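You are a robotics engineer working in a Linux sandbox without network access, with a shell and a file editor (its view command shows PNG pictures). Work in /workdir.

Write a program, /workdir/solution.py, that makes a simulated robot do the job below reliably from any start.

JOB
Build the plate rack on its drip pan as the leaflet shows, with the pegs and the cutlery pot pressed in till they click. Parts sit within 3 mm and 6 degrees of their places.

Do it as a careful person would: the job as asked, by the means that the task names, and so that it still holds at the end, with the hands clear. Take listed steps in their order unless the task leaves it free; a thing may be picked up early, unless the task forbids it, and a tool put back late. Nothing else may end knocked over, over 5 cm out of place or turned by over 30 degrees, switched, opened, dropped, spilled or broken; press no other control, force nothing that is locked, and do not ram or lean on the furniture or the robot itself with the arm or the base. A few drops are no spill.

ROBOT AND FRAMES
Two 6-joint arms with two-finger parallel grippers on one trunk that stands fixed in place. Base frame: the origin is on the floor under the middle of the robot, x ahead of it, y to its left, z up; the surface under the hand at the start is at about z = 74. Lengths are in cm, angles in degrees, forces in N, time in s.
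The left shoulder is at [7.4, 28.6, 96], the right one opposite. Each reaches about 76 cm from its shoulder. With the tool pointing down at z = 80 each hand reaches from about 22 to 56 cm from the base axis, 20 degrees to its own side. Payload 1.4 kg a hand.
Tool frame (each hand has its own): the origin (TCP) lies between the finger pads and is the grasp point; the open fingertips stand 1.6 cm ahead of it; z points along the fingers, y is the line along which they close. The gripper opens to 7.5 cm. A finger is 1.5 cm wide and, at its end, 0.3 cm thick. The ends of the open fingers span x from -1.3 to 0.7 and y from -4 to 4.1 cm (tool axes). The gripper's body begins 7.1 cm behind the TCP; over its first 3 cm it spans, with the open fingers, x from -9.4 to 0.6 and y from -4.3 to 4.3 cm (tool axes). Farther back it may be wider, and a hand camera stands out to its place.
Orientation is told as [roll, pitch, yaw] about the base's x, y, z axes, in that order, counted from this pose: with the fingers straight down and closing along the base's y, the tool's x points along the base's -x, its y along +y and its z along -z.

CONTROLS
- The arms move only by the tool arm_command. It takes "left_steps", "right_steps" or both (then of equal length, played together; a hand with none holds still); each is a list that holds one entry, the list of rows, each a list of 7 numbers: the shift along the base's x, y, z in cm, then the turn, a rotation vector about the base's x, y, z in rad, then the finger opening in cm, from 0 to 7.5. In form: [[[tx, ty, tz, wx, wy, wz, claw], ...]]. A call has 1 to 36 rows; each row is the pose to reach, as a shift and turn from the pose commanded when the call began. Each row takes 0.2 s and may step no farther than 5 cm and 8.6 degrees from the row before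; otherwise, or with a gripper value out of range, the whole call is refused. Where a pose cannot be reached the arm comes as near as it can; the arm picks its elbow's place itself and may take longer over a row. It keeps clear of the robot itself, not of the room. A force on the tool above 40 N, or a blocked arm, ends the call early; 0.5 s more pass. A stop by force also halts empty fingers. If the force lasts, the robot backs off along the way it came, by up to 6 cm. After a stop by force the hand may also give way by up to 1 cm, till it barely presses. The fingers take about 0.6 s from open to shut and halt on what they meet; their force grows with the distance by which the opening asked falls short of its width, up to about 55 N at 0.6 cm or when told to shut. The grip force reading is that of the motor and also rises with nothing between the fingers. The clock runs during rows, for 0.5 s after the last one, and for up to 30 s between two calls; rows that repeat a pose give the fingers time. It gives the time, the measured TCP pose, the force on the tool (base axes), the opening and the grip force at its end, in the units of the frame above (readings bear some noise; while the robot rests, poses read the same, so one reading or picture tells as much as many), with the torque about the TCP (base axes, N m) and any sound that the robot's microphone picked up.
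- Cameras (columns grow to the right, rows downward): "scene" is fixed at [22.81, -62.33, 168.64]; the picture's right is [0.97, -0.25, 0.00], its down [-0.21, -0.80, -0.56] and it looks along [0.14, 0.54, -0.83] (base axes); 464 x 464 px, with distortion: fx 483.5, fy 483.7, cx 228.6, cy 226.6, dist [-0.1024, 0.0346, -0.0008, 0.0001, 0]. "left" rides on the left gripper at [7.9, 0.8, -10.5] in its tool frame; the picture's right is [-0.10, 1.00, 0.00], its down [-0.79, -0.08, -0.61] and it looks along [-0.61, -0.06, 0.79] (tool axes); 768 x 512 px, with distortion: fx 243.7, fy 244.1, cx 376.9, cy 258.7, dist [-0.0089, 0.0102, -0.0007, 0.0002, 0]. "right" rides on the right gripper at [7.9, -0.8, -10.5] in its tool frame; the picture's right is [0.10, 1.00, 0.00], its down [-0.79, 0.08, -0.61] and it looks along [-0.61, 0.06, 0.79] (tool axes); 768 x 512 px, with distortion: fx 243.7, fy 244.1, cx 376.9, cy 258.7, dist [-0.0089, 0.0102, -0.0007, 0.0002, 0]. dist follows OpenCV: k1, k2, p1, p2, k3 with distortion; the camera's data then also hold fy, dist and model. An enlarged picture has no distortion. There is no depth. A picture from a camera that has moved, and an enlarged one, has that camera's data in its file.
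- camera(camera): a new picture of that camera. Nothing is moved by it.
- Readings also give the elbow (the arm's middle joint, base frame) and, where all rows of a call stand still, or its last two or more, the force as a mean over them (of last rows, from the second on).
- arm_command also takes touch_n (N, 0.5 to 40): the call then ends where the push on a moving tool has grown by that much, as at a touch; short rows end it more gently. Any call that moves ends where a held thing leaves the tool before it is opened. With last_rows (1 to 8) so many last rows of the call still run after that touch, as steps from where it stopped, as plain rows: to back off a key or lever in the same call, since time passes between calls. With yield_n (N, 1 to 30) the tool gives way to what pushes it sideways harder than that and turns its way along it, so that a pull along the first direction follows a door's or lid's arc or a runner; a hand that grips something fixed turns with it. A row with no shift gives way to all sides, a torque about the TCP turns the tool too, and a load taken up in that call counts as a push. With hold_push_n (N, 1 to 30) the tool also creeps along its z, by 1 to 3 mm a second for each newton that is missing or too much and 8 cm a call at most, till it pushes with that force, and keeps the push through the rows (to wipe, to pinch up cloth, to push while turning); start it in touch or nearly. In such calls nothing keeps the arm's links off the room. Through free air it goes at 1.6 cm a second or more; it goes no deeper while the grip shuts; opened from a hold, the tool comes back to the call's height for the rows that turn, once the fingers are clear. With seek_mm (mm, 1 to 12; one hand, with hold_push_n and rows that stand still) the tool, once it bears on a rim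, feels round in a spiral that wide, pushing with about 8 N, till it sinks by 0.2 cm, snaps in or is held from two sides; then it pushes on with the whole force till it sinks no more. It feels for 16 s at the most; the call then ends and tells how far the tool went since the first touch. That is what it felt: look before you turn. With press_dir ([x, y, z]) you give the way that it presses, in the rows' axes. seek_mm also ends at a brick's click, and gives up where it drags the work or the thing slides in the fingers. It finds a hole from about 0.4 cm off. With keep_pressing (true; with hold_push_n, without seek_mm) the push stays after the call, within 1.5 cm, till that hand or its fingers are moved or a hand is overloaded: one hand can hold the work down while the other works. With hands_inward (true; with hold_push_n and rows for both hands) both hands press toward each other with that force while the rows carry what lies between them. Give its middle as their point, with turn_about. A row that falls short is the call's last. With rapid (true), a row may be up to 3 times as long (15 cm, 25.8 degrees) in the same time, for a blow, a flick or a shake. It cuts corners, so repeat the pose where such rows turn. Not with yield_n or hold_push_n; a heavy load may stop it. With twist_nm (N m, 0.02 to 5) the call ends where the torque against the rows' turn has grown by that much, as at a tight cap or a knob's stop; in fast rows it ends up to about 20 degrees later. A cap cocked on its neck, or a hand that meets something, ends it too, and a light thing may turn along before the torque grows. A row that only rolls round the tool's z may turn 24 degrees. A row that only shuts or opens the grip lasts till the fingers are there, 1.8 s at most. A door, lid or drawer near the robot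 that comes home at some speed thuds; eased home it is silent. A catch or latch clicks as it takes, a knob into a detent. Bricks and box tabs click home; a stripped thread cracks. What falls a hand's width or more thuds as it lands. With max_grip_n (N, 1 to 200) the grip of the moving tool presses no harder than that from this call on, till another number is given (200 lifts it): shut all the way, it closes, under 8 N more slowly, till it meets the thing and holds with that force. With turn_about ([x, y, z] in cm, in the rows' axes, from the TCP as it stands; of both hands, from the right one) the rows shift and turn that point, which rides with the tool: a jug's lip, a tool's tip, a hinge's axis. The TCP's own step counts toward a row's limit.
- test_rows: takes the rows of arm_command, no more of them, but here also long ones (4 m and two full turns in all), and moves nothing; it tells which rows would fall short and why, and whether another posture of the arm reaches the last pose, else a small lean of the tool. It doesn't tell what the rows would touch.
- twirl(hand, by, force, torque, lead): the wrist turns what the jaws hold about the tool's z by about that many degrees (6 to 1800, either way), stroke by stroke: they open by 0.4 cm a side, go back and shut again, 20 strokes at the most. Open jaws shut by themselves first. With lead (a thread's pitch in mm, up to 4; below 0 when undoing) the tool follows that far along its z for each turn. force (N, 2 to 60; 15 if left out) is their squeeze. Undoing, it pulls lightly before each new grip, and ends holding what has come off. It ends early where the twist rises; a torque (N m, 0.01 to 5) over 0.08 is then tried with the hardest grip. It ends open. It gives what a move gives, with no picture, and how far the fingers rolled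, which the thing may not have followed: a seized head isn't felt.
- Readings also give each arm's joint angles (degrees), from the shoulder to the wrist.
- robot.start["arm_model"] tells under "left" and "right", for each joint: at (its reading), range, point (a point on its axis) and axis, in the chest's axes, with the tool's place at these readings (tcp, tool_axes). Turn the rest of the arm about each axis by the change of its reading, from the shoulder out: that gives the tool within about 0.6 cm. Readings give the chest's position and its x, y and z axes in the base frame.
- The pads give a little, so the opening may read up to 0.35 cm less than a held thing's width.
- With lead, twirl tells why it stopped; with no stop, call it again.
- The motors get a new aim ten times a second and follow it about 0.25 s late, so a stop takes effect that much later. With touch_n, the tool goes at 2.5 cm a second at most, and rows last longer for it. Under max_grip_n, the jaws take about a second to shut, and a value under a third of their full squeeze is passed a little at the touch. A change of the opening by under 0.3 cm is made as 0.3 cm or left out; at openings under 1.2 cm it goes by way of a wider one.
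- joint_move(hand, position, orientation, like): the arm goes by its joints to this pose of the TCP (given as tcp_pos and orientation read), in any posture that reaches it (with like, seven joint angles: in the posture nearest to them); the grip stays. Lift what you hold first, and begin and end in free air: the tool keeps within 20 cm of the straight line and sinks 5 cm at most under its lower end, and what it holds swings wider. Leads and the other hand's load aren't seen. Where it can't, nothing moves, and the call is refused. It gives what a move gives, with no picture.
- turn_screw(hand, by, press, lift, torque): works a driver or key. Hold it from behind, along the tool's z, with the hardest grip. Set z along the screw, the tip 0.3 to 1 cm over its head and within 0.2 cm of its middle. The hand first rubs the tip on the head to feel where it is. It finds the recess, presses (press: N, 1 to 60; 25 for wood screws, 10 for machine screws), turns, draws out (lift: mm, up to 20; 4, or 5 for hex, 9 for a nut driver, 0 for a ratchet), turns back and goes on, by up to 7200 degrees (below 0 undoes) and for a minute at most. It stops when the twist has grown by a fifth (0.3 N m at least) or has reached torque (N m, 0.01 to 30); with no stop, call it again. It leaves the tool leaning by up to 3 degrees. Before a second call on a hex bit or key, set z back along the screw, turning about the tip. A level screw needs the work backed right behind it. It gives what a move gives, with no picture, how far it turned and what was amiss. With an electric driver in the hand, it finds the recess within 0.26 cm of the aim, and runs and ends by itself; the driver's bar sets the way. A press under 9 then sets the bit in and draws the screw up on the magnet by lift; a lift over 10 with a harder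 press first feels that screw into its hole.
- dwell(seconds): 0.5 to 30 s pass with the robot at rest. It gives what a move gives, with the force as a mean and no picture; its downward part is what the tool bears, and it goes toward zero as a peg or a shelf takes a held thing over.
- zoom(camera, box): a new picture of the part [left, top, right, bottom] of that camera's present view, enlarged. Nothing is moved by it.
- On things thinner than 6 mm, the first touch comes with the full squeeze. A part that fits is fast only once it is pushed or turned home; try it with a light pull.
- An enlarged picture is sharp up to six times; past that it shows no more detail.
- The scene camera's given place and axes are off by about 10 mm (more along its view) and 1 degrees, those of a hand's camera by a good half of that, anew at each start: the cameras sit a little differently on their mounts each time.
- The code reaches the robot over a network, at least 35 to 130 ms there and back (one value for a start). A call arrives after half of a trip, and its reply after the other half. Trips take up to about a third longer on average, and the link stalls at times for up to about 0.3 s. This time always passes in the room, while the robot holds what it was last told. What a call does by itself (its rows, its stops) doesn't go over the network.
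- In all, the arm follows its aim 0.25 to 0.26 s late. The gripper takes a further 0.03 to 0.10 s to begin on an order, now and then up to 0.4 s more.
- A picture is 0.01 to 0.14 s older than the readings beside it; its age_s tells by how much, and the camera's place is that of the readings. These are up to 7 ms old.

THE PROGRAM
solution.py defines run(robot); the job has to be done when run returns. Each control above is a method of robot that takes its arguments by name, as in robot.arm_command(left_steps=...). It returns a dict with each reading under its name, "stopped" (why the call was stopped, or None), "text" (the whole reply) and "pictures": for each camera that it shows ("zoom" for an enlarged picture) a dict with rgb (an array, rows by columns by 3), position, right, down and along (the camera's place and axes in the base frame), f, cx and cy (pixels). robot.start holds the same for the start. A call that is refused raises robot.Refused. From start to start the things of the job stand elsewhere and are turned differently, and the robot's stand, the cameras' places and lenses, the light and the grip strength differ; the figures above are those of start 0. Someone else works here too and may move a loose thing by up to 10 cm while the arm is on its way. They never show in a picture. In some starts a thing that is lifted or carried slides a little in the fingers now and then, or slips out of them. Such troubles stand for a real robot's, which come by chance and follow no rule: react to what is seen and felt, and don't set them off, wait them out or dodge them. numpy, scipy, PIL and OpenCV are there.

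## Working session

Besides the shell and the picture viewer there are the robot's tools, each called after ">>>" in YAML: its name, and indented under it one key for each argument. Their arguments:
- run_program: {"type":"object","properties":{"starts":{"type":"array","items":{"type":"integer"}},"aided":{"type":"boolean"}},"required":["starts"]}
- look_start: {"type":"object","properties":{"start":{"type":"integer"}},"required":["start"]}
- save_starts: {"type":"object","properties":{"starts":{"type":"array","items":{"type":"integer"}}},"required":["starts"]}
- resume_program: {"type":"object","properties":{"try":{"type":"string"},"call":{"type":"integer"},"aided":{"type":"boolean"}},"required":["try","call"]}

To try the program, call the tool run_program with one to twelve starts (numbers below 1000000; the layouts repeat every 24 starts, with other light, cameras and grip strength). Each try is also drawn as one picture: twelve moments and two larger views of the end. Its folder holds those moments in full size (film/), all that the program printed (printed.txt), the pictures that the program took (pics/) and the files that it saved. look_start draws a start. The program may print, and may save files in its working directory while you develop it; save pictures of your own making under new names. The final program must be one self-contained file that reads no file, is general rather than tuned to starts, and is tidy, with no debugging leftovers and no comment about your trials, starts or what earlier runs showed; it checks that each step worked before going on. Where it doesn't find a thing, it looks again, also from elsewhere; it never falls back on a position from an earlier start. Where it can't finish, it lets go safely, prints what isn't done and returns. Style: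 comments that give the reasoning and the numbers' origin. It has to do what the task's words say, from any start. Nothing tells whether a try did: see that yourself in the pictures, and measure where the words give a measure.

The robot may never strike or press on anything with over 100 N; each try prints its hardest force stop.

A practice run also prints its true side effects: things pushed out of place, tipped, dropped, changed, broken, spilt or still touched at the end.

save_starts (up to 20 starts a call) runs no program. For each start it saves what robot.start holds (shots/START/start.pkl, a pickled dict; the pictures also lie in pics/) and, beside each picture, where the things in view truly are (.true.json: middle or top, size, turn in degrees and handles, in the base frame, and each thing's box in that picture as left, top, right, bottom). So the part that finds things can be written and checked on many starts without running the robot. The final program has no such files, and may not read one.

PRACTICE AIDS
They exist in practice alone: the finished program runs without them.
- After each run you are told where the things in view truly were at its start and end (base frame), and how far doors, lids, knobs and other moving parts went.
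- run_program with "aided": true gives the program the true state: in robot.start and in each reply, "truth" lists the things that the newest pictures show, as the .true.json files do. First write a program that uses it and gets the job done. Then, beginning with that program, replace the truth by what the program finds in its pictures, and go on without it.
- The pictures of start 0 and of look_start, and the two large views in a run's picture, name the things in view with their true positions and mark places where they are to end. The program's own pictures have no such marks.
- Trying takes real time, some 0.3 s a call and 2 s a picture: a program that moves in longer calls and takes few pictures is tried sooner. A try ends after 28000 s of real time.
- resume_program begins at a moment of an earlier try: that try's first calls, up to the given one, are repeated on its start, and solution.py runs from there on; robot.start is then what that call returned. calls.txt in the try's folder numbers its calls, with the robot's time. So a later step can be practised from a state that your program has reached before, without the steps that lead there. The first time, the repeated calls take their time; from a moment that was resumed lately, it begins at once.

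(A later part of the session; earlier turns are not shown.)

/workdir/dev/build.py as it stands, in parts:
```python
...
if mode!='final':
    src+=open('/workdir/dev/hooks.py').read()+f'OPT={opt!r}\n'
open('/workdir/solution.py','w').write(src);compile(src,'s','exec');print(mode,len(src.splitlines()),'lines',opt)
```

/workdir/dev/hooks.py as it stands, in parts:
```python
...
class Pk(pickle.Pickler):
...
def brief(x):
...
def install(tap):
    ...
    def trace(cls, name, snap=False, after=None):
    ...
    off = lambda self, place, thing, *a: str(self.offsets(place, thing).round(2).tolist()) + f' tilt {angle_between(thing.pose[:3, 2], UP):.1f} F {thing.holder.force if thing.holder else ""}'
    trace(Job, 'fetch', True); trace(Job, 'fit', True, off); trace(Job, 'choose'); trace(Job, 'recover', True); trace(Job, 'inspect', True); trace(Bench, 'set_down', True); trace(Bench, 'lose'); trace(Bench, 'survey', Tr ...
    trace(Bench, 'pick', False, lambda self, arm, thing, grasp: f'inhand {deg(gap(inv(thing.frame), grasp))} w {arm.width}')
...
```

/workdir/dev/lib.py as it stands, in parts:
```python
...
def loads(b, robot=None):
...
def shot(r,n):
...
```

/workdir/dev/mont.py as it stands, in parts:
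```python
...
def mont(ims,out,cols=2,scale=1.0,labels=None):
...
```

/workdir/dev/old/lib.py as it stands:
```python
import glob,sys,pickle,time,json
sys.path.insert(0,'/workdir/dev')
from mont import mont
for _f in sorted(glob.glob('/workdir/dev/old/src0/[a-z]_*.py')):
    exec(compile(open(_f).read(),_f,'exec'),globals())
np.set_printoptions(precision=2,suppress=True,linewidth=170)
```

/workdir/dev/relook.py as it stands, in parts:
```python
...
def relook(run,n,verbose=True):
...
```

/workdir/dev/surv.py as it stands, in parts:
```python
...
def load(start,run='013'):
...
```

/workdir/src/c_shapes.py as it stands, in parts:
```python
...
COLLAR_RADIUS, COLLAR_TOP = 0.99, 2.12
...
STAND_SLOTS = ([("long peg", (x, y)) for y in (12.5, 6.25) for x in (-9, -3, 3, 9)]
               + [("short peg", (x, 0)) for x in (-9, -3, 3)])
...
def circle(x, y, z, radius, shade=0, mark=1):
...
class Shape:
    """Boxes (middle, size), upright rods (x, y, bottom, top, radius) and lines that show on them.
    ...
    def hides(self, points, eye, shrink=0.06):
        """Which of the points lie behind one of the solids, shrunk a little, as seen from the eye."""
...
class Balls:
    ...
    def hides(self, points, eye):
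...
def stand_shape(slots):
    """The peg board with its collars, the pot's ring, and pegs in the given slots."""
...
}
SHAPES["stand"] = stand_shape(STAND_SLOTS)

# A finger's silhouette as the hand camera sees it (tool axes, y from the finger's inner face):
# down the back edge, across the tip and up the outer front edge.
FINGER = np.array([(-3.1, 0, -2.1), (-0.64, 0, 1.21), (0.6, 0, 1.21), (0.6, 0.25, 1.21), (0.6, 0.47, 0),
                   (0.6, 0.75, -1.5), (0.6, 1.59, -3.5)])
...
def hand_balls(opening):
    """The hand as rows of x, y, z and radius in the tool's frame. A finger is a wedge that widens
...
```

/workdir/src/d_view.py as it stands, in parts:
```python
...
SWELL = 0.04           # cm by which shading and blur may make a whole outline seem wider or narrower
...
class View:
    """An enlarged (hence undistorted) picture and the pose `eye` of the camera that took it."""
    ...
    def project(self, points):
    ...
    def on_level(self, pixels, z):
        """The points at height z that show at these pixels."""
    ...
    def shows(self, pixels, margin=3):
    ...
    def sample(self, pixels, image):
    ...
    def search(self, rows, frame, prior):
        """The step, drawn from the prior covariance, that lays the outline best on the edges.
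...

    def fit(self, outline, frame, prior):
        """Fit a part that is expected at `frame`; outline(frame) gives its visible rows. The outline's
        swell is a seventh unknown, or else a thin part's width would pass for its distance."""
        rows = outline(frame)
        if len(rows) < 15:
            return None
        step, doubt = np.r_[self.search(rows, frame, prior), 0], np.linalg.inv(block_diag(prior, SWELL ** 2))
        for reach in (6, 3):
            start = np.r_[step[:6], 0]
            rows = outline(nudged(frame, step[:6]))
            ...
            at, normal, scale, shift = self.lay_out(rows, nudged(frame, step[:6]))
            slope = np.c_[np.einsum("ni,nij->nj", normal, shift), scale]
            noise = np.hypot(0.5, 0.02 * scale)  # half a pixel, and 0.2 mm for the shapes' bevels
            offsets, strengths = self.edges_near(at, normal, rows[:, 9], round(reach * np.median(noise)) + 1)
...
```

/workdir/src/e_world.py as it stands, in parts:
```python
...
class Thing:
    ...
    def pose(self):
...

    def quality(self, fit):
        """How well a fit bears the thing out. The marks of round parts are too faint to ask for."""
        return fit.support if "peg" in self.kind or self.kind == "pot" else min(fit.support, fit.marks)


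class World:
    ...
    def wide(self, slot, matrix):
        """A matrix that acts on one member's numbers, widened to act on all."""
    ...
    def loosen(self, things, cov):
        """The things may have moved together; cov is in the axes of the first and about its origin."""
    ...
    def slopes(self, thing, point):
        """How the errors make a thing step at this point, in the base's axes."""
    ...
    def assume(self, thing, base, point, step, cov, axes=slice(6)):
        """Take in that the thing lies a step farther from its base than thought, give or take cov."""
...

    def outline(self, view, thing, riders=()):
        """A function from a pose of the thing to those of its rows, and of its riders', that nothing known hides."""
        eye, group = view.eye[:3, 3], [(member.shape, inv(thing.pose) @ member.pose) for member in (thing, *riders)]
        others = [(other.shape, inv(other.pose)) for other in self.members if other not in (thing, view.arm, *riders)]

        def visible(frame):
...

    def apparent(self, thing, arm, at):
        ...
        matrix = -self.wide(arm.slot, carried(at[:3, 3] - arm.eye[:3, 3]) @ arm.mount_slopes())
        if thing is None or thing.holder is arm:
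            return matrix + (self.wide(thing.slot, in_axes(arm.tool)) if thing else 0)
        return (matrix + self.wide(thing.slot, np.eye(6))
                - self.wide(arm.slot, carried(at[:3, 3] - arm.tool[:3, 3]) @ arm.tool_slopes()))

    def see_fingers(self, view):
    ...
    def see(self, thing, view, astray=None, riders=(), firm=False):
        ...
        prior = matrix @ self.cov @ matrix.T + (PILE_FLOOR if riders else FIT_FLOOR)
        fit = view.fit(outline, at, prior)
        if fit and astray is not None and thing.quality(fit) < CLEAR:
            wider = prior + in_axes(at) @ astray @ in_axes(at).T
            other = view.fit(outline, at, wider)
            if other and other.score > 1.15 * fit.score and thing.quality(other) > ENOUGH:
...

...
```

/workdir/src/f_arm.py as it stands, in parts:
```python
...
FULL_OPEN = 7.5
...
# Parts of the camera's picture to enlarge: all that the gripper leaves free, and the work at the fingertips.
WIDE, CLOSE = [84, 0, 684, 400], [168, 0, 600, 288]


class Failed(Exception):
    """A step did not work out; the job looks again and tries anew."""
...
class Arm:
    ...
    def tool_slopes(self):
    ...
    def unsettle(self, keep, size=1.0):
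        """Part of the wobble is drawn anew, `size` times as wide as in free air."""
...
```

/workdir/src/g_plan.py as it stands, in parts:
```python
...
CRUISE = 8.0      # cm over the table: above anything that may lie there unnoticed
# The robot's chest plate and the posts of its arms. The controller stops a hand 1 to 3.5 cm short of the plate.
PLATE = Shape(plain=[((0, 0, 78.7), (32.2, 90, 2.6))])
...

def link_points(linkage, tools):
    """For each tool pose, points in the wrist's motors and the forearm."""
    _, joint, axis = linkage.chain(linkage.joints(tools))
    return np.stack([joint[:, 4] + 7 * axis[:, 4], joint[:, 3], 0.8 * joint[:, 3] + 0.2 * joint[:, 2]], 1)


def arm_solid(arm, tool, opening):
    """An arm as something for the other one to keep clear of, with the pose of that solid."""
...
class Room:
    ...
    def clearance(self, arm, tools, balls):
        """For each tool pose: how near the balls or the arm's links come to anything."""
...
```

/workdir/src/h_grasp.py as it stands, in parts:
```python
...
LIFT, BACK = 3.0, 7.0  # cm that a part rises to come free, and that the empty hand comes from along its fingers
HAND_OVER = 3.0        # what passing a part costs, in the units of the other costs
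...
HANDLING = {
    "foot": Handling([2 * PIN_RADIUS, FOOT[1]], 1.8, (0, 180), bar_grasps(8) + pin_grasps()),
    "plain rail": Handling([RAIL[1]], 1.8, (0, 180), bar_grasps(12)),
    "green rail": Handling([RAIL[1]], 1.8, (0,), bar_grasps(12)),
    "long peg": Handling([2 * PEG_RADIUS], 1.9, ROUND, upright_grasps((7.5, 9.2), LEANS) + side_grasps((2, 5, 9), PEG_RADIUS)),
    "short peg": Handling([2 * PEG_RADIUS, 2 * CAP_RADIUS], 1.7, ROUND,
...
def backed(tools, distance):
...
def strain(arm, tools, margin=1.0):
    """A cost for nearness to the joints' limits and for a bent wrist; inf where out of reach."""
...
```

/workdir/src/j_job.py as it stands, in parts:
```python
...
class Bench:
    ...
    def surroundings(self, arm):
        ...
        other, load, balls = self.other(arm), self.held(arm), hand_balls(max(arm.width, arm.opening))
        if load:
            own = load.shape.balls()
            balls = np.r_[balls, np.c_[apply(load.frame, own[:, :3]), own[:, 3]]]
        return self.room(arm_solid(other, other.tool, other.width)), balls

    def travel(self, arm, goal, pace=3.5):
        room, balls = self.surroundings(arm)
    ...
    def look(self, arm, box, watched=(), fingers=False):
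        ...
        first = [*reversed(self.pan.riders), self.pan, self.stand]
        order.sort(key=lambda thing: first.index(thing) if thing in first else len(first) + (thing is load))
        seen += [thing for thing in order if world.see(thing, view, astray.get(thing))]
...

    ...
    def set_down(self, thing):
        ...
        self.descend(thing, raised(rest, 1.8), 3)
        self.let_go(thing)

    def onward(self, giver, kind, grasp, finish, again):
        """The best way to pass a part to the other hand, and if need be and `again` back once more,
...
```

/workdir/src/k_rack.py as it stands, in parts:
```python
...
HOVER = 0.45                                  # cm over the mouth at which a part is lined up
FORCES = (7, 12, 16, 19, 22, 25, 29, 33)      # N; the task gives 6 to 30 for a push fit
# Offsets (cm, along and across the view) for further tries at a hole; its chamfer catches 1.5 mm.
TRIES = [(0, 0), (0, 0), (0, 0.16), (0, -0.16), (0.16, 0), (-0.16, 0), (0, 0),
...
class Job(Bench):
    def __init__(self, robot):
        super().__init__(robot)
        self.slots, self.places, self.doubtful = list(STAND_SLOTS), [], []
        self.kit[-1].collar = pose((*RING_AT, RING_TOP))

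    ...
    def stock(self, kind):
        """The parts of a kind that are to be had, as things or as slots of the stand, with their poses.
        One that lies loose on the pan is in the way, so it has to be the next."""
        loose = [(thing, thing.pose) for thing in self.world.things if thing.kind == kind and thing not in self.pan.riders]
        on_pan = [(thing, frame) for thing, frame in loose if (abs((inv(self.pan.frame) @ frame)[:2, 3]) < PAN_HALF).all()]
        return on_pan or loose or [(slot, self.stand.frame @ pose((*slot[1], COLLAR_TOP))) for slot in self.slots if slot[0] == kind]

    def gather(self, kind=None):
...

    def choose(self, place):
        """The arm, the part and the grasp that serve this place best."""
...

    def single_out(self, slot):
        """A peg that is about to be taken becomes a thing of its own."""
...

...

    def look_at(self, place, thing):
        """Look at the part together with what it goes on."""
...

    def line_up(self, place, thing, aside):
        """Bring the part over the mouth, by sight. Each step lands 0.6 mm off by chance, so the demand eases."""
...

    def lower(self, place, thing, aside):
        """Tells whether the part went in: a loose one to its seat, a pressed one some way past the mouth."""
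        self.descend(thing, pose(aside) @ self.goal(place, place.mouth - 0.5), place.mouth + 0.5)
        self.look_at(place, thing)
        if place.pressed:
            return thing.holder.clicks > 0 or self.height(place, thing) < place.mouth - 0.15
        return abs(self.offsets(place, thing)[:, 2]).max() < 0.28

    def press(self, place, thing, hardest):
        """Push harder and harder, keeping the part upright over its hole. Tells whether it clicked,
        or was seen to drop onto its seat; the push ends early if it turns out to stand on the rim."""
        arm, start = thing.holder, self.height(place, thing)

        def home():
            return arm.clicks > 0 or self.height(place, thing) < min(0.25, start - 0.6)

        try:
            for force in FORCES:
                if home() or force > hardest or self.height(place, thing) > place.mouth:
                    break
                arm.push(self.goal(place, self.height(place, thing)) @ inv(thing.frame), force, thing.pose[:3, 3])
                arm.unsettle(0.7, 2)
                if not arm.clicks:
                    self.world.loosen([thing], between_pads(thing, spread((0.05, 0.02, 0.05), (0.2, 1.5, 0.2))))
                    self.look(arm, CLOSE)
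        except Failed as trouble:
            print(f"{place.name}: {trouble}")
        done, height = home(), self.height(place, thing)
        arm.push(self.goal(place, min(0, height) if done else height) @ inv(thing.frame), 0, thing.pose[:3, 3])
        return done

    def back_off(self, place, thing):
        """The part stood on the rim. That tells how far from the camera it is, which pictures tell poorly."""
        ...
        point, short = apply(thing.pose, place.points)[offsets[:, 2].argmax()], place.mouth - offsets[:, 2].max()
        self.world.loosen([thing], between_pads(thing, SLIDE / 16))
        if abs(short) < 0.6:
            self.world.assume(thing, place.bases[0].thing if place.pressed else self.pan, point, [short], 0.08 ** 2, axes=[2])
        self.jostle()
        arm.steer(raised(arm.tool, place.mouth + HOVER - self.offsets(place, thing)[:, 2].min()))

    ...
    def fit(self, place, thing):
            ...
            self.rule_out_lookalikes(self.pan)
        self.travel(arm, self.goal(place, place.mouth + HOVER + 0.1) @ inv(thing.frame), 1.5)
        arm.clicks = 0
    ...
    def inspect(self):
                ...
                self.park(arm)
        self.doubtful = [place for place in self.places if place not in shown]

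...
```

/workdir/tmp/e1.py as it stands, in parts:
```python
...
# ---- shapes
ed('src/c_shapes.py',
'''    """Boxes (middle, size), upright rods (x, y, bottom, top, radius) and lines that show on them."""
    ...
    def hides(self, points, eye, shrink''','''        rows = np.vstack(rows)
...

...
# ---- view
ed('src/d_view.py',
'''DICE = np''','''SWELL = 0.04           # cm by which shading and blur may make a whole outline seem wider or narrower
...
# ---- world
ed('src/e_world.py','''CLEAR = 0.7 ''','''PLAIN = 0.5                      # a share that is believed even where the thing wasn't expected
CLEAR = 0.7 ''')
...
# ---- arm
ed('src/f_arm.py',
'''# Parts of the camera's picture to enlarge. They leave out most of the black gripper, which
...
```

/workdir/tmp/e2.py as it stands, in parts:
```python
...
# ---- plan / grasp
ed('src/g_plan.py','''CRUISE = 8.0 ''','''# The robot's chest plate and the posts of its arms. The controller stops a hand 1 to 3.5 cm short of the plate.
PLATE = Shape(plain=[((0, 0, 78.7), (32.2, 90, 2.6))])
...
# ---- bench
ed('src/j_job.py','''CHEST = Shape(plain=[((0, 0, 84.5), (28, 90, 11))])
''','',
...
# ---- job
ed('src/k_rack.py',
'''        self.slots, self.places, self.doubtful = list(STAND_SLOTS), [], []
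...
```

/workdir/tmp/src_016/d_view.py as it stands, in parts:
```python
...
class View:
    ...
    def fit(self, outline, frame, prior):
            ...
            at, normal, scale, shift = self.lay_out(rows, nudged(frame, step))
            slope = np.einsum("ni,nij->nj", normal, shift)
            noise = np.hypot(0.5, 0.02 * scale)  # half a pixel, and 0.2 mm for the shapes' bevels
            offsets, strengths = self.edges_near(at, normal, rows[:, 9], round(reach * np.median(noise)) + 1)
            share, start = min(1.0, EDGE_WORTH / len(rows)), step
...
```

```bash
cd /workdir; cp -r src tmp/src_021; cat > tmp/e3.py <<'E'
from ed import *
# chest as occluder
cut('src/g_plan.py',"# The robot's chest plate and the posts","\n\ndef link_points","KEEP_OUT = 3.5    # the controller stops a hand 1 to 3.5 cm short of the chest plate\n")
ed('src/c_shapes.py','''SHAPES["stand"] = stand_shape(STAND_SLOTS)
''','''SHAPES["stand"] = stand_shape(STAND_SLOTS)
# The robot's own chest plate, and that with the posts of its arms, in the base frame.
PLATE = Shape(plain=[((0, 0, 78.7), (32.2, 90, 2.6))])
CHEST = Shape(rods=[(6, y, 80, 100, 5.5) for y in (-30, 30)], plain=PLATE.plain)
''')
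ed('src/d_view.py','''    def fit(self, outline, frame, prior):
        """Fit a part that is expected at `frame`; outline(frame) gives its visible rows. The outline's
        swell is a seventh unknown, or else a thin part's width would pass for its distance."""
''','''    def fit(self, outline, frame, prior, vague=np.zeros((0, 6))):
        """Fit a part that is expected at `frame`; outline(frame) gives its visible rows. The outline's swell
        and the `vague` steps are further unknowns, so that small faults of the outline don't pass for moves."""
''','''        step, doubt = np.r_[self.search(rows, frame, prior), 0], np.linalg.inv(block_diag(prior, SWELL ** 2))
''','''        extra, doubt = np.zeros(1 + len(vague)), np.linalg.inv(block_diag(prior, SWELL ** 2, np.eye(len(vague))))
        step = np.r_[self.search(rows, frame, prior), extra]
''','start = np.r_[step[:6], 0]','start = np.r_[step[:6], extra]',
'''            slope = np.c_[np.einsum("ni,nij->nj", normal, shift), scale]
''','''            slope = np.einsum("ni,nij->nj", normal, shift)
            slope = np.c_[slope, scale, slope @ vague.T]
''')
ed('src/e_world.py','''    def quality(self, fit):
''','''    def vague(self, eye):
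        """Steps that one picture can't tell. Only a peg's width would show how far off it is and how it
        leans toward the eye, and a fault of 0.3 mm in that width would make 5 mm or 5 degrees."""
        sight = unit(self.pose[:3, 3] - eye)
        steps = block_diag(1.5 * sight, 0.2 * unit(np.cross(sight, self.pose[:3, 2])))
        return steps if "peg" in self.kind else steps[:0]

    def quality(self, fit):
''','''    def outline(self, view, thing, riders=()):
''','''    def solids(self, without):
        """All that may be in the way of a look, each with the pose of the base frame in its own."""
        return [(CHEST, pose())] + [(member.shape, inv(member.pose)) for member in self.members if member not in without]

    def outline(self, view, thing, riders=()):
''','''        others = [(other.shape, inv(other.pose)) for other in self.members if other not in (thing, view.arm, *riders)]
''','''        others = self.solids((thing, view.arm, *riders))
''','''        if thing is None or thing.holder is arm:
            return matrix + (self.wide(thing.slot, in_axes(arm.tool)) if thing else 0)
        return (matrix + self.wide(thing.slot, np.eye(6))
                - self.wide(arm.slot, carried(at[:3, 3] - arm.tool[:3, 3]) @ arm.tool_slopes()))
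''','''        ride = self.wide(arm.slot, carried(at[:3, 3] - arm.tool[:3, 3]) @ arm.tool_slopes())
        return matrix + self.slopes(thing, at[:3, 3]) - ride if thing else matrix
''','''        fit = view.fit(outline, at, prior)
        if fit and astray''','''        vague = thing.vague(view.eye[:3, 3])
        fit = view.fit(outline, at, prior, vague)
        if fit and astray''','other = view.fit(outline, at, wider)','other = view.fit(outline, at, wider, vague)')
ed('src/f_arm.py','''WIDE, CLOSE = [84, 0, 684, 400], [168, 0, 600, 288]
''','''WIDE, CLOSE = [84, 0, 684, 400], [168, 0, 600, 288]
AFAR, AFAR_RAY = [276, 132, 492, 276], (0, -0.22, 1)  # the other hand's work, and that part's middle in the camera's axes
''')
ed('src/j_job.py','''        if load:
            astray[load] = between_pads(load, SLIDE)
        order, seen = [thing for thing in world.things if thing.holder in (None, arm)], []
        for thing in order:
            thing.last_fit = None
''','''        order, seen = world.things, []
        for thing in order:
            thing.last_fit = None
            if thing.holder:
                astray[thing] = between_pads(thing, SLIDE)
''','len(first) + (thing is load))','len(first) + bool(thing.holder))')
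ed('src/k_rack.py','''FORCES = (7, 12, 16, 19, 22, 25, 29, 33)      # N; the task gives 6 to 30 for a push fit
''','''FORCES = (7, 13, 18, 22, 26, 30, 34)          # N; the task gives 6 to 30 for a push fit
CAUGHT = 0.6                                  # cm over its seat from which a pressed part may lift its rail
''','''        self.slots, self.places, self.doubtful = list(STAND_SLOTS), [], []
''','''        self.slots, self.places, self.doubtful, self.witness = list(STAND_SLOTS), [], [], None
''','''        """The parts of a kind that are to be had, as things or as slots of the stand, with their poses.
        One that lies loose on the pan is in the way, so it has to be the next."""
''','''        """The parts of a kind that are to be had, as things or as slots of the stand, with their poses.
        They come in lots by urgency: one that lies loose on the pan is in the way, so it should be the next."""
''','''        return on_pan or loose or [(slot, self.stand.frame @ pose((*slot[1], COLLAR_TOP))) for slot in self.slots if slot[0] == kind]
''','''        standing = [(slot, self.stand.frame @ pose((*slot[1], COLLAR_TOP))) for slot in self.slots if slot[0] == kind]
        return [lot for lot in (on_pan, loose, standing) if lot]
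''')
cut('src/k_rack.py','    def choose(self, place):','    def single_out','''    def best_of(self, place, lot):
        """The arm, the part and the grasp that serve this place best, or None."""
        how, options = HANDLING[place.kind], []
        finish = self.finishing(place, lot[0][0] if len(lot) == 1 else None)
        for arm, (source, frame) in itertools.product(self.arms, lot):
            costs, spins = stances(arm, self.room(), place.kind, frame, how.grasps)
            options += [(costs[k] + how.carrying[k], finish[arm][k], arm, source, spins[k] @ how.grasps[k])
                        for k in np.flatnonzero(np.isfinite(costs))]
        # Plans with a hand-over take long to work out, so only the easiest grasps are followed up.
        options.sort(key=lambda option: option[0])
        best = min(options, key=lambda option: sum(option[:2]), default=(np.inf, np.inf))
        for batch, again, beyond in ((options[:8], False, 2 * HAND_OVER), (options[8:30], False, np.inf), (options[:8], True, np.inf)):
            for cost, _, arm, source, grasp in batch:
                if sum(best[:2]) >= beyond:
                    rest = self.onward(arm, place.kind, grasp, finish, again)[0]
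                    best = min(best, (cost, rest, arm, source, grasp), key=lambda option: sum(option[:2]))
        return best[2:] if np.isfinite(best[1]) else None

    def choose(self, place):
        for lot in self.stock(place.kind):
            best = self.best_of(place, lot)
            if best:
                arm, source, grasp = best
                return arm, source if isinstance(source, Thing) else self.single_out(source), grasp
        raise Failed(f"no hand can bring a {place.kind} to its place")

''')
cut('src/k_rack.py','    def look_at(self, place, thing):','    def line_up','''    def post_witness(self, place, thing):
        """The holder's camera can't tell how far off a pressed part is or how it leans toward it, so the other
        hand's camera watches from the side: from as low and as square to the first as gives a clear view."""
        arm, other, seat = thing.holder, self.other(thing.holder), self.goal(place)
        target, tools = seat[:3, 3] + 3 * UP, []
        for aside, lean, distance in itertools.product(range(-42, 43, 7), (12, 22, 32, 42, 50), (24, 29, 35)):
            tool = tool_pose((0, 0, 0), yaw_of(target - other.linkage.base) + aside, lean)
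            tools.append(pose(target - apply(tool @ other.mount, distance * unit(np.array(AFAR_RAY)))) @ tool)
        tools, work = np.array(tools), seat @ inv(thing.frame)
        room = self.room(*[arm_solid(arm, tool, arm.width) for tool in (arm.tool, work, backed(work, BACK))])
        cost = strain(other, tools) / 4 + 2 * tightness(room.clearance(other, tools, hand_balls(FULL_OPEN)) - 2)
        points = apply(seat, [(x, y, z) for x, y in ((0.7, 0), (-0.7, 0), (0, 0.7), (0, -0.7)) for z in (0.1, 0.6, 1.5, 3, 5)])
        solids = self.world.solids((thing, arm, other)) + [(arm.shape, inv(work))]
        for k in np.flatnonzero(np.isfinite(cost)):
            eye = (tools[k] @ other.mount)[:3, 3]
            shown = 1 - np.any([solid.hides(apply(back, points), apply(back, eye)) for solid, back in solids], 0).mean()
            square = abs(np.cross(unit(target - eye), unit((target - arm.eye[:3, 3]) * [1, 1, 0]))[2])
            cost[k] += norm(target - eye) / 60 - 3 * shown ** 2 * square
        if np.isfinite(cost.min()):
            other.opening = FULL_OPEN
            self.travel(other, tools[cost.argmin()])
            return other
        return None

    def look_at(self, place, thing):
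        """Look at the part together with what it goes on."""
        self.confirm(thing.holder, framing(thing), thing, self.pan, *[base.thing for base in place.bases if place.pressed])
        if self.witness:
            self.look(self.witness, AFAR)

''')
cut('src/k_rack.py','    def lower(self, place, thing, aside):','    def back_off','''    def lower(self, place, thing, aside):
        """Tells whether the part went in: a loose one to its seat, a pressed one past the mouth."""
        self.descend(thing, pose(aside) @ self.goal(place, place.mouth - 0.5), place.mouth + 0.5)
        self.look_at(place, thing)
        if place.pressed:
            return thing.holder.clicks > 0 or self.height(place, thing) < place.mouth - 0.1
        return abs(self.offsets(place, thing)[:, 2]).max() < 0.28

    def press(self, place, thing, aside):
        """Push harder and harder, keeping the part upright over its hole, and tell whether it clicked.
        On the rim a hard push would twist it out of the fingers, so that waits till the tenon is in."""
        arm = thing.holder

        def push(force, height):
            arm.push(pose(aside) @ self.goal(place, height) @ inv(thing.frame), force, thing.pose[:3, 3])

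        try:
            for force in FORCES:
                if arm.clicks or self.height(place, thing) > place.mouth - min(0.35, force / 70):
                    break
                push(force, self.height(place, thing))
                arm.unsettle(0.7, 2)
                if not arm.clicks:
                    self.world.loosen([thing], between_pads(thing, spread((0.05, 0.02, 0.05), (0.2, 1.5, 0.2))))
                    self.look_at(place, thing)
        except Failed as trouble:
            print(f"{place.name}: {trouble}")
        push(0, 0 if arm.clicks else self.height(place, thing))
        return arm.clicks > 0

''')
cut('src/k_rack.py','''        self.travel(arm, self.goal(place, place.mouth + HOVER + 0.1)''','''        try:
            self.let_go(thing)
''','''        self.witness = self.post_witness(place, thing) if place.pressed else None
        if self.witness:
            self.look(self.witness, AFAR)
        self.travel(arm, self.goal(place, place.mouth + HOVER + 0.1) @ inv(thing.frame), 1.5)
        arm.clicks, caught = 0, False
        for along, across in TRIES:
            aside = yawed(yaw_of(thing.pose[:3, 3] - arm.eye[:3, 3])) @ [along, across, 0]
            if not caught:
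                self.line_up(place, thing, aside)
            if (caught or self.lower(place, thing, aside)) and (not place.pressed or self.press(place, thing, aside * caught)):
                break
            # What is caught in its hole stays there, and is rocked a little for the next push.
            caught = place.pressed and self.height(place, thing) < CAUGHT
            if not caught:
                self.back_off(place, thing)
        else:
            if not caught:
                raise Failed(f"the {place.name} does not go in")
            self.doubtful.append(place)
''')
ed('src/k_rack.py','self.doubtful = [place for place in self.places if place not in shown]','self.doubtful = [place for place in self.places if place not in shown or place in self.doubtful]',
'''        self.world.loosen([thing], between_pads(thing, SLIDE / 16))
        if abs(short) < 0.6:
            self.world.assume(thing, place.bases[0].thing if place.pressed else self.pan, point, [short], 0.08 ** 2, axes=[2])
''','''        self.world.loosen([thing], between_pads(thing, SLIDE / 16))
        if abs(short) < 0.6 and not self.witness:
            self.world.assume(thing, place.bases[0].thing if place.pressed else self.pan, point, [short], 0.08 ** 2, axes=[2])
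''')
ed('dev/hooks.py',"trace(Job, 'choose');","trace(Job, 'choose'); trace(Job, 'post_witness', False, lambda self, place, thing: brief(self.other(thing.holder).tool));")
E
cd tmp; python e3.py; cd ..; python dev/build.py dev
cat > tmp/t2.py <<'E'
import sys;sys.path.insert(0,'/workdir/dev')
from relook import *
for r,n in (('021_start24',88),('021_start29',64),('021_start29',104),('021_start26',304),('021_start26',342),('021_start28',532),('021_start34',428)):
    print(r);job,arm=relook(r,n)
E
python tmp/t2.py
```

```text
dev 2194 lines {}
021_start24
88 before [[-0.15, -0.12, 7.16], [-0.01, -0.13, 7.09]]
   picture [[-0.15, -0.12, 7.16], [-0.01, -0.13, 7.09]]
   pan        -30/38 n180 [ 0.05 -0.17  0.09 -0.26 -0.09 -0.03] sd [0.05 0.02 0.04 0.1  0.13 0.11] [[-0.15, -0.12, 7.16], [-0.01, -0.13, 7.09]]
   stand      +59/55 n845 [-0.07 -0.19  0.23 -0.26 -0.12 -0.18] sd [0.03 0.04 0.03 0.09 0.1  0.07] [[-0.15, -0.0, 7.08], [-0.05, -0.01, 7.07]]
   plain rail +77/75 n155 [-0.02 -0.02 -0.04 -0.02  0.    0.03] sd [0.04 0.03 0.02 0.14 0.08 0.08] [[-0.14, 0.01, 7.09], [-0.05, 0.01, 7.09]]
   plain rail +72/76 n247 [-0.02  0.01  0.03  0.14  0.05 -0.01] sd [0.03 0.03 0.02 0.14 0.07 0.07] [[-0.13, 0.01, 7.08], [-0.03, 0.01, 7.08]]
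   pot        +72/77 n76 [-0.02 -0.02 -0.05  0.03 -0.    0.01] sd [0.03 0.03 0.03 0.12 0.12 0.11] [[-0.12, 0.02, 7.08], [-0.03, 0.01, 7.08]]
   foot       +56/68 n264 [0.04 0.11 0.06 0.17 0.02 0.  ] sd [0.02 0.02 0.03 0.18 0.09 0.08] [[-0.13, -0.03, 7.07], [-0.04, -0.03, 7.07]]
   foot       +76/76 n219 [ 0.   -0.    0.01 -0.19 -0.06  0.01] sd [0.01 0.01 0.02 0.19 0.25 0.14] [[-0.13, -0.03, 7.1], [-0.04, -0.03, 7.05]]
021_start29
64 before 
   picture 
   RK         +69/76 n383 [ 0.08  0.22  0.16  0.36 -0.41  0.08] sd [0.03 0.01 0.03 0.13 0.12 0.1 ] 
   foot       +76/73 n153 [-0.06  0.01 -0.   -0.17 -0.05  0.05] sd [0.06 0.02 0.06 0.25 0.19 0.12] 
   pan        +66/77 n231 [ 0.05  0.01 -0.02  0.05 -0.09 -0.05] sd [0.03 0.02 0.02 0.08 0.09 0.07] 
   stand      +82/82 n81 [-0.03 -0.03  0.04 -0.02 -0.03 -0.04] sd [0.04 0.03 0.03 0.1  0.08 0.08] 
   green rail +72/81 n152 [ 0.09 -0.01 -0.11 -0.11  0.09 -0.07] sd [0.03 0.04 0.03 0.18 0.11 0.13] 
   plain rail +68/68 n174 [ 0.01 -0.02 -0.01  0.03  0.04  0.02] sd [0.03 0.03 0.02 0.16 0.1  0.1 ] 
   plain rail +59/72 n162 [-0.01  0.    0.03  0.08  0.04  0.  ] sd [0.02 0.03 0.03 0.14 0.1  0.09] 
   foot       -30/27 n189 [ 0.01  0.08  0.04  0.07 -0.03  0.01] sd [0.02 0.02 0.04 0.15 0.17 0.09] 
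021_start29
104 before 
   picture 
   RK         +69/82 n190 [ 0.03  0.08 -0.    0.23  0.01 -0.12] sd [0.04 0.02 0.06 0.17 0.25 0.13] 
   foot       +66/66 n39 [-0.01  0.02  0.06  0.15  0.08 -0.18] sd [0.05 0.04 0.07 0.18 0.17 0.12] 
   pan        +71/86 n151 [ 0.03 -0.   -0.03 -0.03 -0.02  0.05] sd [0.03 0.02 0.03 0.08 0.14 0.07] 
   stand      +65/57 n644 [ 0.07  0.02 -0.01 -0.01 -0.03  0.09] sd [0.02 0.03 0.02 0.08 0.09 0.06] 
   green rail +82/77 n71 [-0.02 -0.   -0.02 -0.03 -0.03  0.04] sd [0.03 0.03 0.03 0.15 0.1  0.09] 
   plain rail +75/76 n175 [-0.02  0.01  0.02  0.08 -0.03  0.03] sd [0.03 0.03 0.02 0.14 0.08 0.08] 
   plain rail +76/80 n283 [-0.   -0.   -0.    0.03 -0.01  0.02] sd [0.02 0.02 0.02 0.13 0.07 0.07] 
   foot       -30/25 n190 [ 0.01 -0.01  0.01  0.04  0.04 -0.05] sd [0.04 0.02 0.07 0.21 0.31 0.13] 
021_start26
304 before [[-4.33, -23.25, 0.4]]
   picture [[-4.33, -23.25, 0.4]]
   RK         +66/69 n360 [ 0.09 -0.05  0.04 -0.03 -0.15 -0.11] sd [0.04 0.05 0.04 0.14 0.14 0.11] [[-4.35, -23.24, 0.38]]
   plain rail +65/66 n59 [-0.   -0.01  0.02 -0.02 -0.   -0.04] sd [0.03 0.05 0.03 0.12 0.15 0.13] [[-4.35, -23.23, 0.37]]
   plain rail +74/71 n185 [ 0.02 -0.   -0.    0.01  0.06 -0.02] sd [0.02 0.04 0.02 0.09 0.14 0.1 ] [[-4.35, -23.23, 0.38]]
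   foot       +53/53 n57 [ 0.   -0.02 -0.02  0.05 -0.1   0.13] sd [0.03 0.04 0.03 0.21 0.13 0.15] [[-4.36, -23.23, 0.38]]
   pan        +70/74 n60 [ 0.01  0.01  0.02 -0.02  0.04 -0.06] sd [0.03 0.03 0.03 0.08 0.07 0.09] [[-4.35, -23.23, 0.37]]
   stand      +61/54 n722 [-0.03 -0.    0.01  0.    0.04 -0.02] sd [0.01 0.01 0.02 0.05 0.06 0.05] [[-4.35, -23.23, 0.37]]
   long peg   +72/63 n54 [-0.01  0.03 -0.01 -0.08  0.01 -0.  ] sd [0.06 0.02 0.07 0.29 0.74 2.24] [[-4.36, -23.2, 0.36]]
021_start26
342 before [[0.12, 0.15, 0.52]]
   picture [[0.12, 0.15, 0.52]]
   RK         +70/71 n726 [-0.03  0.04 -0.06  0.12  0.07  0.1 ] sd [0.01 0.02 0.02 0.08 0.12 0.05] [[0.15, 0.11, 0.58]]
   plain rail +74/83 n265 [ 0.01 -0.01 -0.    0.07  0.04  0.04] sd [0.01 0.04 0.04 0.1  0.14 0.04] [[0.14, 0.12, 0.59]]
   plain rail +71/60 n303 [-0.    0.02 -0.02  0.02  0.03  0.02] sd [0.02 0.02 0.02 0.09 0.14 0.06] [[0.14, 0.1, 0.61]]
   foot       +68/68 n26 [ 0.06 -0.02  0.04  0.01 -0.11  0.01] sd [0.03 0.02 0.04 0.13 0.16 0.13] [[0.13, 0.11, 0.58]]
   foot       +67/67 n54 [ 0.01 -0.    0.02  0.16  0.03 -0.02] sd [0.03 0.04 0.03 0.14 0.13 0.18] [[0.12, 0.11, 0.59]]
   pan        +72/72 n81 [-0.02 -0.01 -0.    0.04  0.01  0.  ] sd [0.02 0.02 0.03 0.07 0.08 0.07] [[0.13, 0.11, 0.59]]
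   long peg   +68/44 n40 [ 0.01  0.01  0.01  0.04  0.03 -0.03] sd [0.06 0.05 0.08 0.5  0.54 2.07] [[0.13, 0.12, 0.6]]
021_start28
532 before [[0.59, -0.2, 0.84]]
   picture [[0.59, -0.2, 0.84]]
   RK         +71/64 n891 [-0.04  0.09 -0.1   0.2   0.19  0.04] sd [0.02 0.01 0.01 0.07 0.1  0.06] [[0.63, -0.27, 0.91]]
   green rail +81/74 n294 [ 0.04 -0.   -0.02  0.03 -0.03 -0.02] sd [0.01 0.01 0.02 0.08 0.14 0.06] [[0.6, -0.27, 0.93]]
   plain rail +77/64 n262 [-0.   -0.   -0.01 -0.01  0.03 -0.01] sd [0.02 0.01 0.01 0.07 0.14 0.08] [[0.6, -0.27, 0.94]]
   plain rail +79/76 n139 [ 0.01 -0.01 -0.01 -0.   -0.03  0.01] sd [0.02 0.01 0.01 0.07 0.13 0.09] [[0.59, -0.26, 0.94]]
   foot       +59/59 n52 [ 0.01  0.01 -0.01 -0.03 -0.07  0.07] sd [0.02 0.03 0.02 0.13 0.1  0.11] [[0.59, -0.26, 0.95]]
   foot       +61/61 n24 [ 0.01  0.   -0.   -0.02  0.03 -0.08] sd [0.04 0.01 0.03 0.16 0.14 0.07] [[0.59, -0.27, 0.95]]
   pan        +64/70 n121 [-0.    0.   -0.02  0.05 -0.05  0.03] sd [0.01 0.01 0.01 0.06 0.08 0.04] [[0.59, -0.27, 0.95]]
   stand      +72/75 n352 [-0.01 -0.01  0.02 -0.02  0.01 -0.03] sd [0.02 0.02 0.02 0.06 0.07 0.06] [[0.59, -0.27, 0.95]]
   short peg  +60/46 n40 [-0.11  0.04 -0.1   0.04 -0.04 -0.02] sd [0.04 0.02 0.04 0.19 0.31 2.23] [[0.52, -0.24, 0.88]]
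021_start34
428 before [[-0.04, -0.07, 1.4]]
   picture [[-0.04, -0.07, 1.4]]
   RK         +77/78 n539 [ 0.04  0.06  0.07  0.07 -0.04  0.01] sd [0.02 0.01 0.02 0.12 0.1  0.07] [[-0.06, -0.1, 1.37]]
   green rail +78/77 n150 [0.01 0.03 0.02 0.09 0.11 0.01] sd [0.01 0.02 0.03 0.11 0.14 0.06] [[-0.07, -0.12, 1.34]]
   plain rail +77/75 n175 [ 0.    0.    0.02 -0.02 -0.05 -0.02] sd [0.02 0.01 0.02 0.09 0.14 0.07] [[-0.07, -0.12, 1.34]]
   plain rail +84/83 n107 [ 0.   -0.    0.    0.01  0.03 -0.01] sd [0.03 0.01 0.02 0.09 0.14 0.09] [[-0.07, -0.12, 1.33]]
   foot       +64/64 n43 [ 0.01 -0.01  0.   -0.04 -0.05 -0.05] sd [0.01 0.03 0.03 0.17 0.14 0.12] [[-0.07, -0.12, 1.34]]
   pan        +72/79 n66 [-0.   -0.   -0.    0.01  0.02  0.02] sd [0.01 0.02 0.03 0.07 0.07 0.05] [[-0.07, -0.12, 1.33]]
   short peg  +70/65 n52 [ 0.01  0.02  0.01  0.    0.01 -0.01] sd [0.02 0.04 0.05 0.26 0.16 2.23] [[-0.07, -0.11, 1.33]]
```

```bash
cd /workdir; cat > tmp/t3.py <<'E'
import sys;sys.path.insert(0,'/workdir/dev')
from dbg import *
ims=[];L=[]
for r,n in (('021_start24',88),('021_start24',43),('021_start29',64),('021_start29',104),('021_start29',312),('021_start24',81)):
    D=shot(r,n);job=loads(D['post']);arm=[a for a in job.arms if a.side==D['side']][0];v=View(D['pic'],arm.eye);im=v.rgb.copy()
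    for z,c in((80,(255,0,0)),(77.4,(0,255,0))):
        P=np.linspace((16.1,-45,z),(16.1,45,z),90);ok=apply(inv(v.eye),P)[:,2]>1
        for p in v.project(P[ok]): cv2.circle(im,tuple(int(x) for x in p),2,c,-1)
    ims.append(im);print(r,n,arm.eye[:3,3])
mont(ims,'/workdir/tmp/a.png',3,.62,list(range(6)))
E
python tmp/t3.py
```

```text
021_start24 88 [11.9   5.77 95.94]
021_start24 43 [31.72 31.51 96.1 ]
021_start29 64 [12.19 13.73 95.23]
021_start29 104 [12.23 18.21 95.38]
021_start29 312 [11.41 14.71 95.06]
021_start24 81 [32.03 36.57 96.2 ]
```

View /workdir/tmp/a.png

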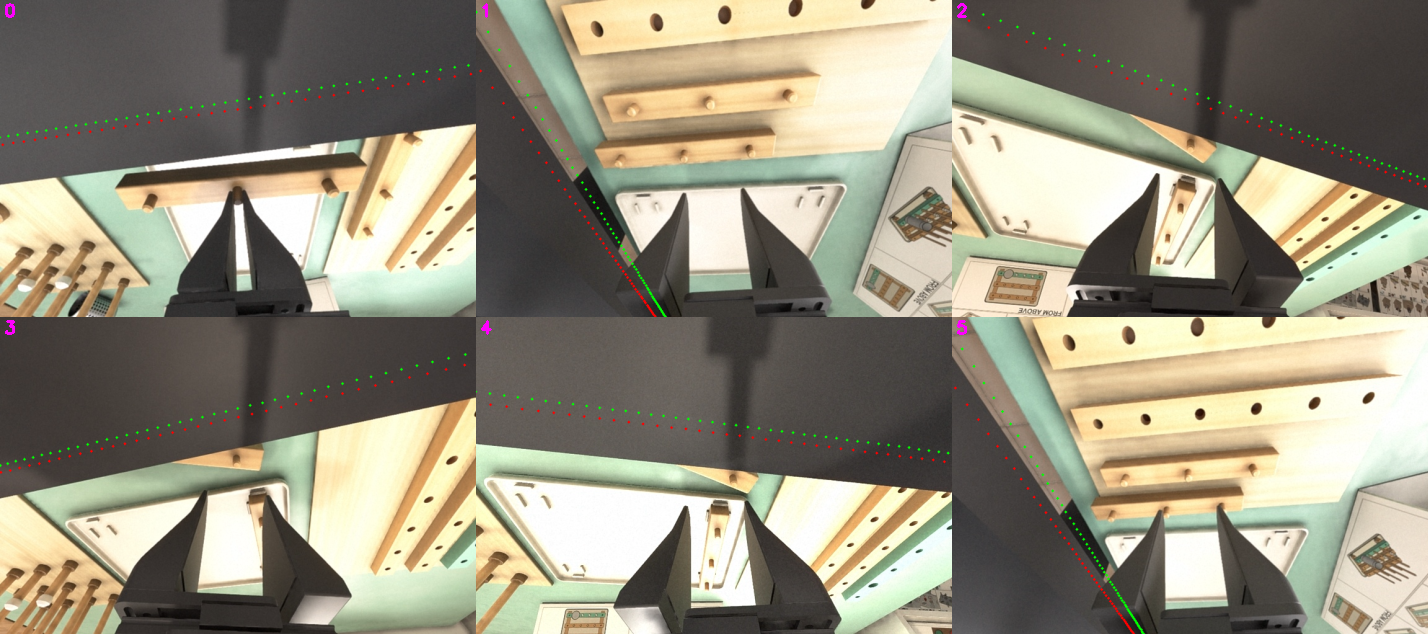

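```bash
cd /workdir; cat > tmp/t3.py <<'E'
import sys;sys.path.insert(0,'/workdir/dev')
from dbg import *
ims=[];L=[]
for r,n in (('021_start24',88),('021_start29',64),('021_start29',104),('021_start29',312)):
    D=shot(r,n);job=loads(D['post']);arm=[a for a in job.arms if a.side==D['side']][0];v=View(D['pic'],arm.eye)
    g=v.rgb.astype(float).mean(2);out=[]
    for col in range(40,740,100):
        row=np.argmax(g[:,col]>105);p=v.on_level((col,row),80)
        out.append((p[0]-v.eye[0,3])/(v.eye[2,3]-80))
    print(r,n,v.eye[:3,3],np.round(out,3),'z at x=16.1:',v.eye[2,3]-(16.1-v.eye[0,3])/np.median(out))
for r,n in (('021_start24',43),('021_start24',53),('021_start24',70),('021_start29',10)):
    try: D=shot(r,n)
    except: continue
    job=loads(D['post']);arm=[a for a in job.arms if a.side==D['side']][0];v=View(D['pic'],arm.eye);im=np.uint8(np.clip((v.rgb.astype(float)-30)*4,0,255))
    for z,c in((84,(255,0,0)),(77.4,(0,255,0))):
        P=np.linspace((16.1,-45,z),(16.1,45,z),60);ok=apply(inv(v.eye),P)[:,2]>1
        for p in v.project(P[ok]): cv2.circle(im,tuple(int(x) for x in p),2,c,-1)
    ims.append(im);print(r,n,arm.eye[:3,3])
mont(ims,'/workdir/tmp/a.png',2,.7,list(range(6)))
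E
python tmp/t3.py
```

```text
021_start24 88 [11.9   5.77 95.94] [0.49 0.49 0.49 0.49 0.49 0.49 0.49] z at x=16.1: 87.39727304341507
021_start29 64 [12.19 13.73 95.23] [0.41 0.41 0.41 0.41 0.41 0.4  0.4 ] z at x=16.1: 85.58499107690474
021_start29 104 [12.23 18.21 95.38] [0.4  0.4  0.4  0.39 0.39 0.39 0.39] z at x=16.1: 85.49467484947242
021_start29 312 [11.41 14.71 95.06] [ 0.5   0.5   0.5  -0.01  0.51  0.49  0.49] z at x=16.1: 85.70282491728176
021_start24 43 [31.72 31.51 96.1 ]
021_start24 53 [ 28.54  12.94 107.36]
021_start24 70 [ 29.14 -13.52 107.51]
```

View /workdir/tmp/a.png

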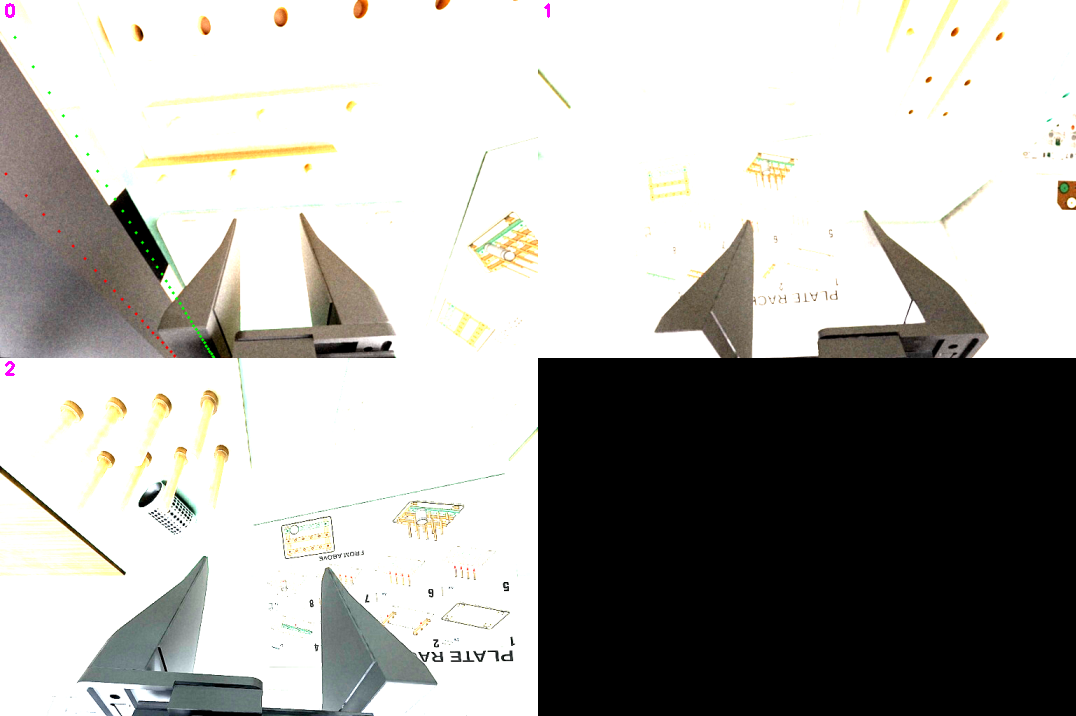

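```bash
cd /workdir; cat > tmp/t3.py <<'E'
import sys;sys.path.insert(0,'/workdir/dev')
from dbg import *
D=shot('021_start24',43);job=loads(D['post']);arm=job.arms[0];v=View(D['pic'],arm.eye)
g=cv2.GaussianBlur(v.rgb.astype(np.float32),(0,0),3)
for y in (22,18,14):
    zs=np.arange(74,92,.25);P=np.c_[0*zs+16.7,0*zs+y,zs];px=v.project(P);val=v.sample(px[:,None],g)[:,0]
    print(y,[(z,int(a[2]-a[0]),int(a.mean())) for z,a,p in zip(zs,val,px) if v.shows(p)][::2])
E
python tmp/t3.py | cut -c1-700; python -c "
import json;print(json.load(open('/workdir/start0/pics/000_scene.json')))" | cut -c1-300; grep -n "PLATE\|CHEST" src/*.py
```

```text
22 [(np.float64(74.0), 1, 107), (np.float64(74.5), 6, 103), (np.float64(75.0), 8, 102), (np.float64(75.5), 5, 103), (np.float64(76.0), -13, 106), (np.float64(76.5), -32, 111), (np.float64(77.0), -36, 116), (np.float64(77.5), -35, 121), (np.float64(78.0), -35, 126), (np.float64(78.5), -33, 126), (np.float64(79.0), -25, 108), (np.float64(79.5), -9, 66), (np.float64(80.0), -3, 55), (np.float64(80.5), -3, 56), (np.float64(81.0), -4, 56), (np.float64(81.5), -3, 56), (np.float64(82.0), -3, 56), (np.float64(82.5), -4, 57), (np.float64(83.0), -3, 57), (np.float64(83.5), -4, 58), (np.float64(84.0), -4, 58), (np.float64(84.5), -4, 58), (np.float64(85.0), -3, 58), (np.float64(85.5), -3, 58), (np.float6
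18 [(np.float64(74.0), 9, 139), (np.float64(74.5), 10, 131), (np.float64(75.0), 11, 125), (np.float64(75.5), 9, 113), (np.float64(76.0), 3, 71), (np.float64(76.5), -1, 30), (np.float64(77.0), -2, 22), (np.float64(77.5), -2, 23), (np.float64(78.0), -2, 23), (np.float64(78.5), -2, 23), (np.float64(79.0), -3, 31), (np.float64(79.5), -4, 51), (np.float64(80.0), -5, 55), (np.float64(80.5), -6, 55), (np.float64(81.0), -6, 55), (np.float64(81.5), -5, 55), (np.float64(82.0), -5, 54), (np.float64(82.5), -6, 54), (np.float64(83.0), -5, 53), (np.float64(83.5), -5, 53), (np.float64(84.0), -5, 53), (np.float64(84.5), -4, 53), (np.float64(85.0), -6, 53), (np.float64(85.5), -4, 52), (np.float64(86.0), -1, 
14 [(np.float64(74.0), -19, 167), (np.float64(74.5), -9, 113), (np.float64(75.0), 0, 79), (np.float64(75.5), 3, 69), (np.float64(76.0), 1, 49), (np.float64(76.5), -1, 29), (np.float64(77.0), -2, 24), (np.float64(77.5), -2, 24), (np.float64(78.0), -3, 25), (np.float64(78.5), -2, 26), (np.float64(79.0), -3, 35), (np.float64(79.5), -5, 53), (np.float64(80.0), -6, 58), (np.float64(80.5), -6, 58), (np.float64(81.0), -6, 57), (np.float64(81.5), -6, 57), (np.float64(82.0), -6, 56), (np.float64(82.5), -6, 56), (np.float64(83.0), -6, 56), (np.float64(83.5), -6, 55), (np.float64(84.0), -6, 55), (np.float64(84.5), -4, 55), (np.float64(85.0), -5, 55), (np.float64(85.5), -4, 55), (np.float64(86.0), -1, 5
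{'position': [22.81, -62.33, 168.64], 'right': [0.9672, -0.254, 0.0], 'down': [-0.21, -0.7997, -0.5625], 'along': [0.1429, 0.5441, -0.8268], 'f': 483.5, 'cx': 228.6, 'cy': 226.6, 'fy': 483.7, 'dist': [-0.1024, 0.0346, -0.0008, 0.0001, 0], 'model': 'radial', 'age_s': 0.067}
src/c_shapes.py:199:PLATE = Shape(plain=[((0, 0, 78.7), (32.2, 90, 2.6))])
src/c_shapes.py:200:CHEST = Shape(rods=[(6, y, 80, 100, 5.5) for y in (-30, 30)], plain=PLATE.plain)
src/e_world.py:130:        return [(CHEST, pose())] + [(member.shape, inv(member.pose)) for member in self.members if member not in without]
src/h_grasp.py:100:        to_chest = (PLATE.distance(riding(tools[within], hand).reshape(-1, 3)).reshape(len(free), -1) - hand[:, 3]).min(1)
src/j_job.py:53:        return Room([*solids, *leaflet, (CHEST, pose())])
```

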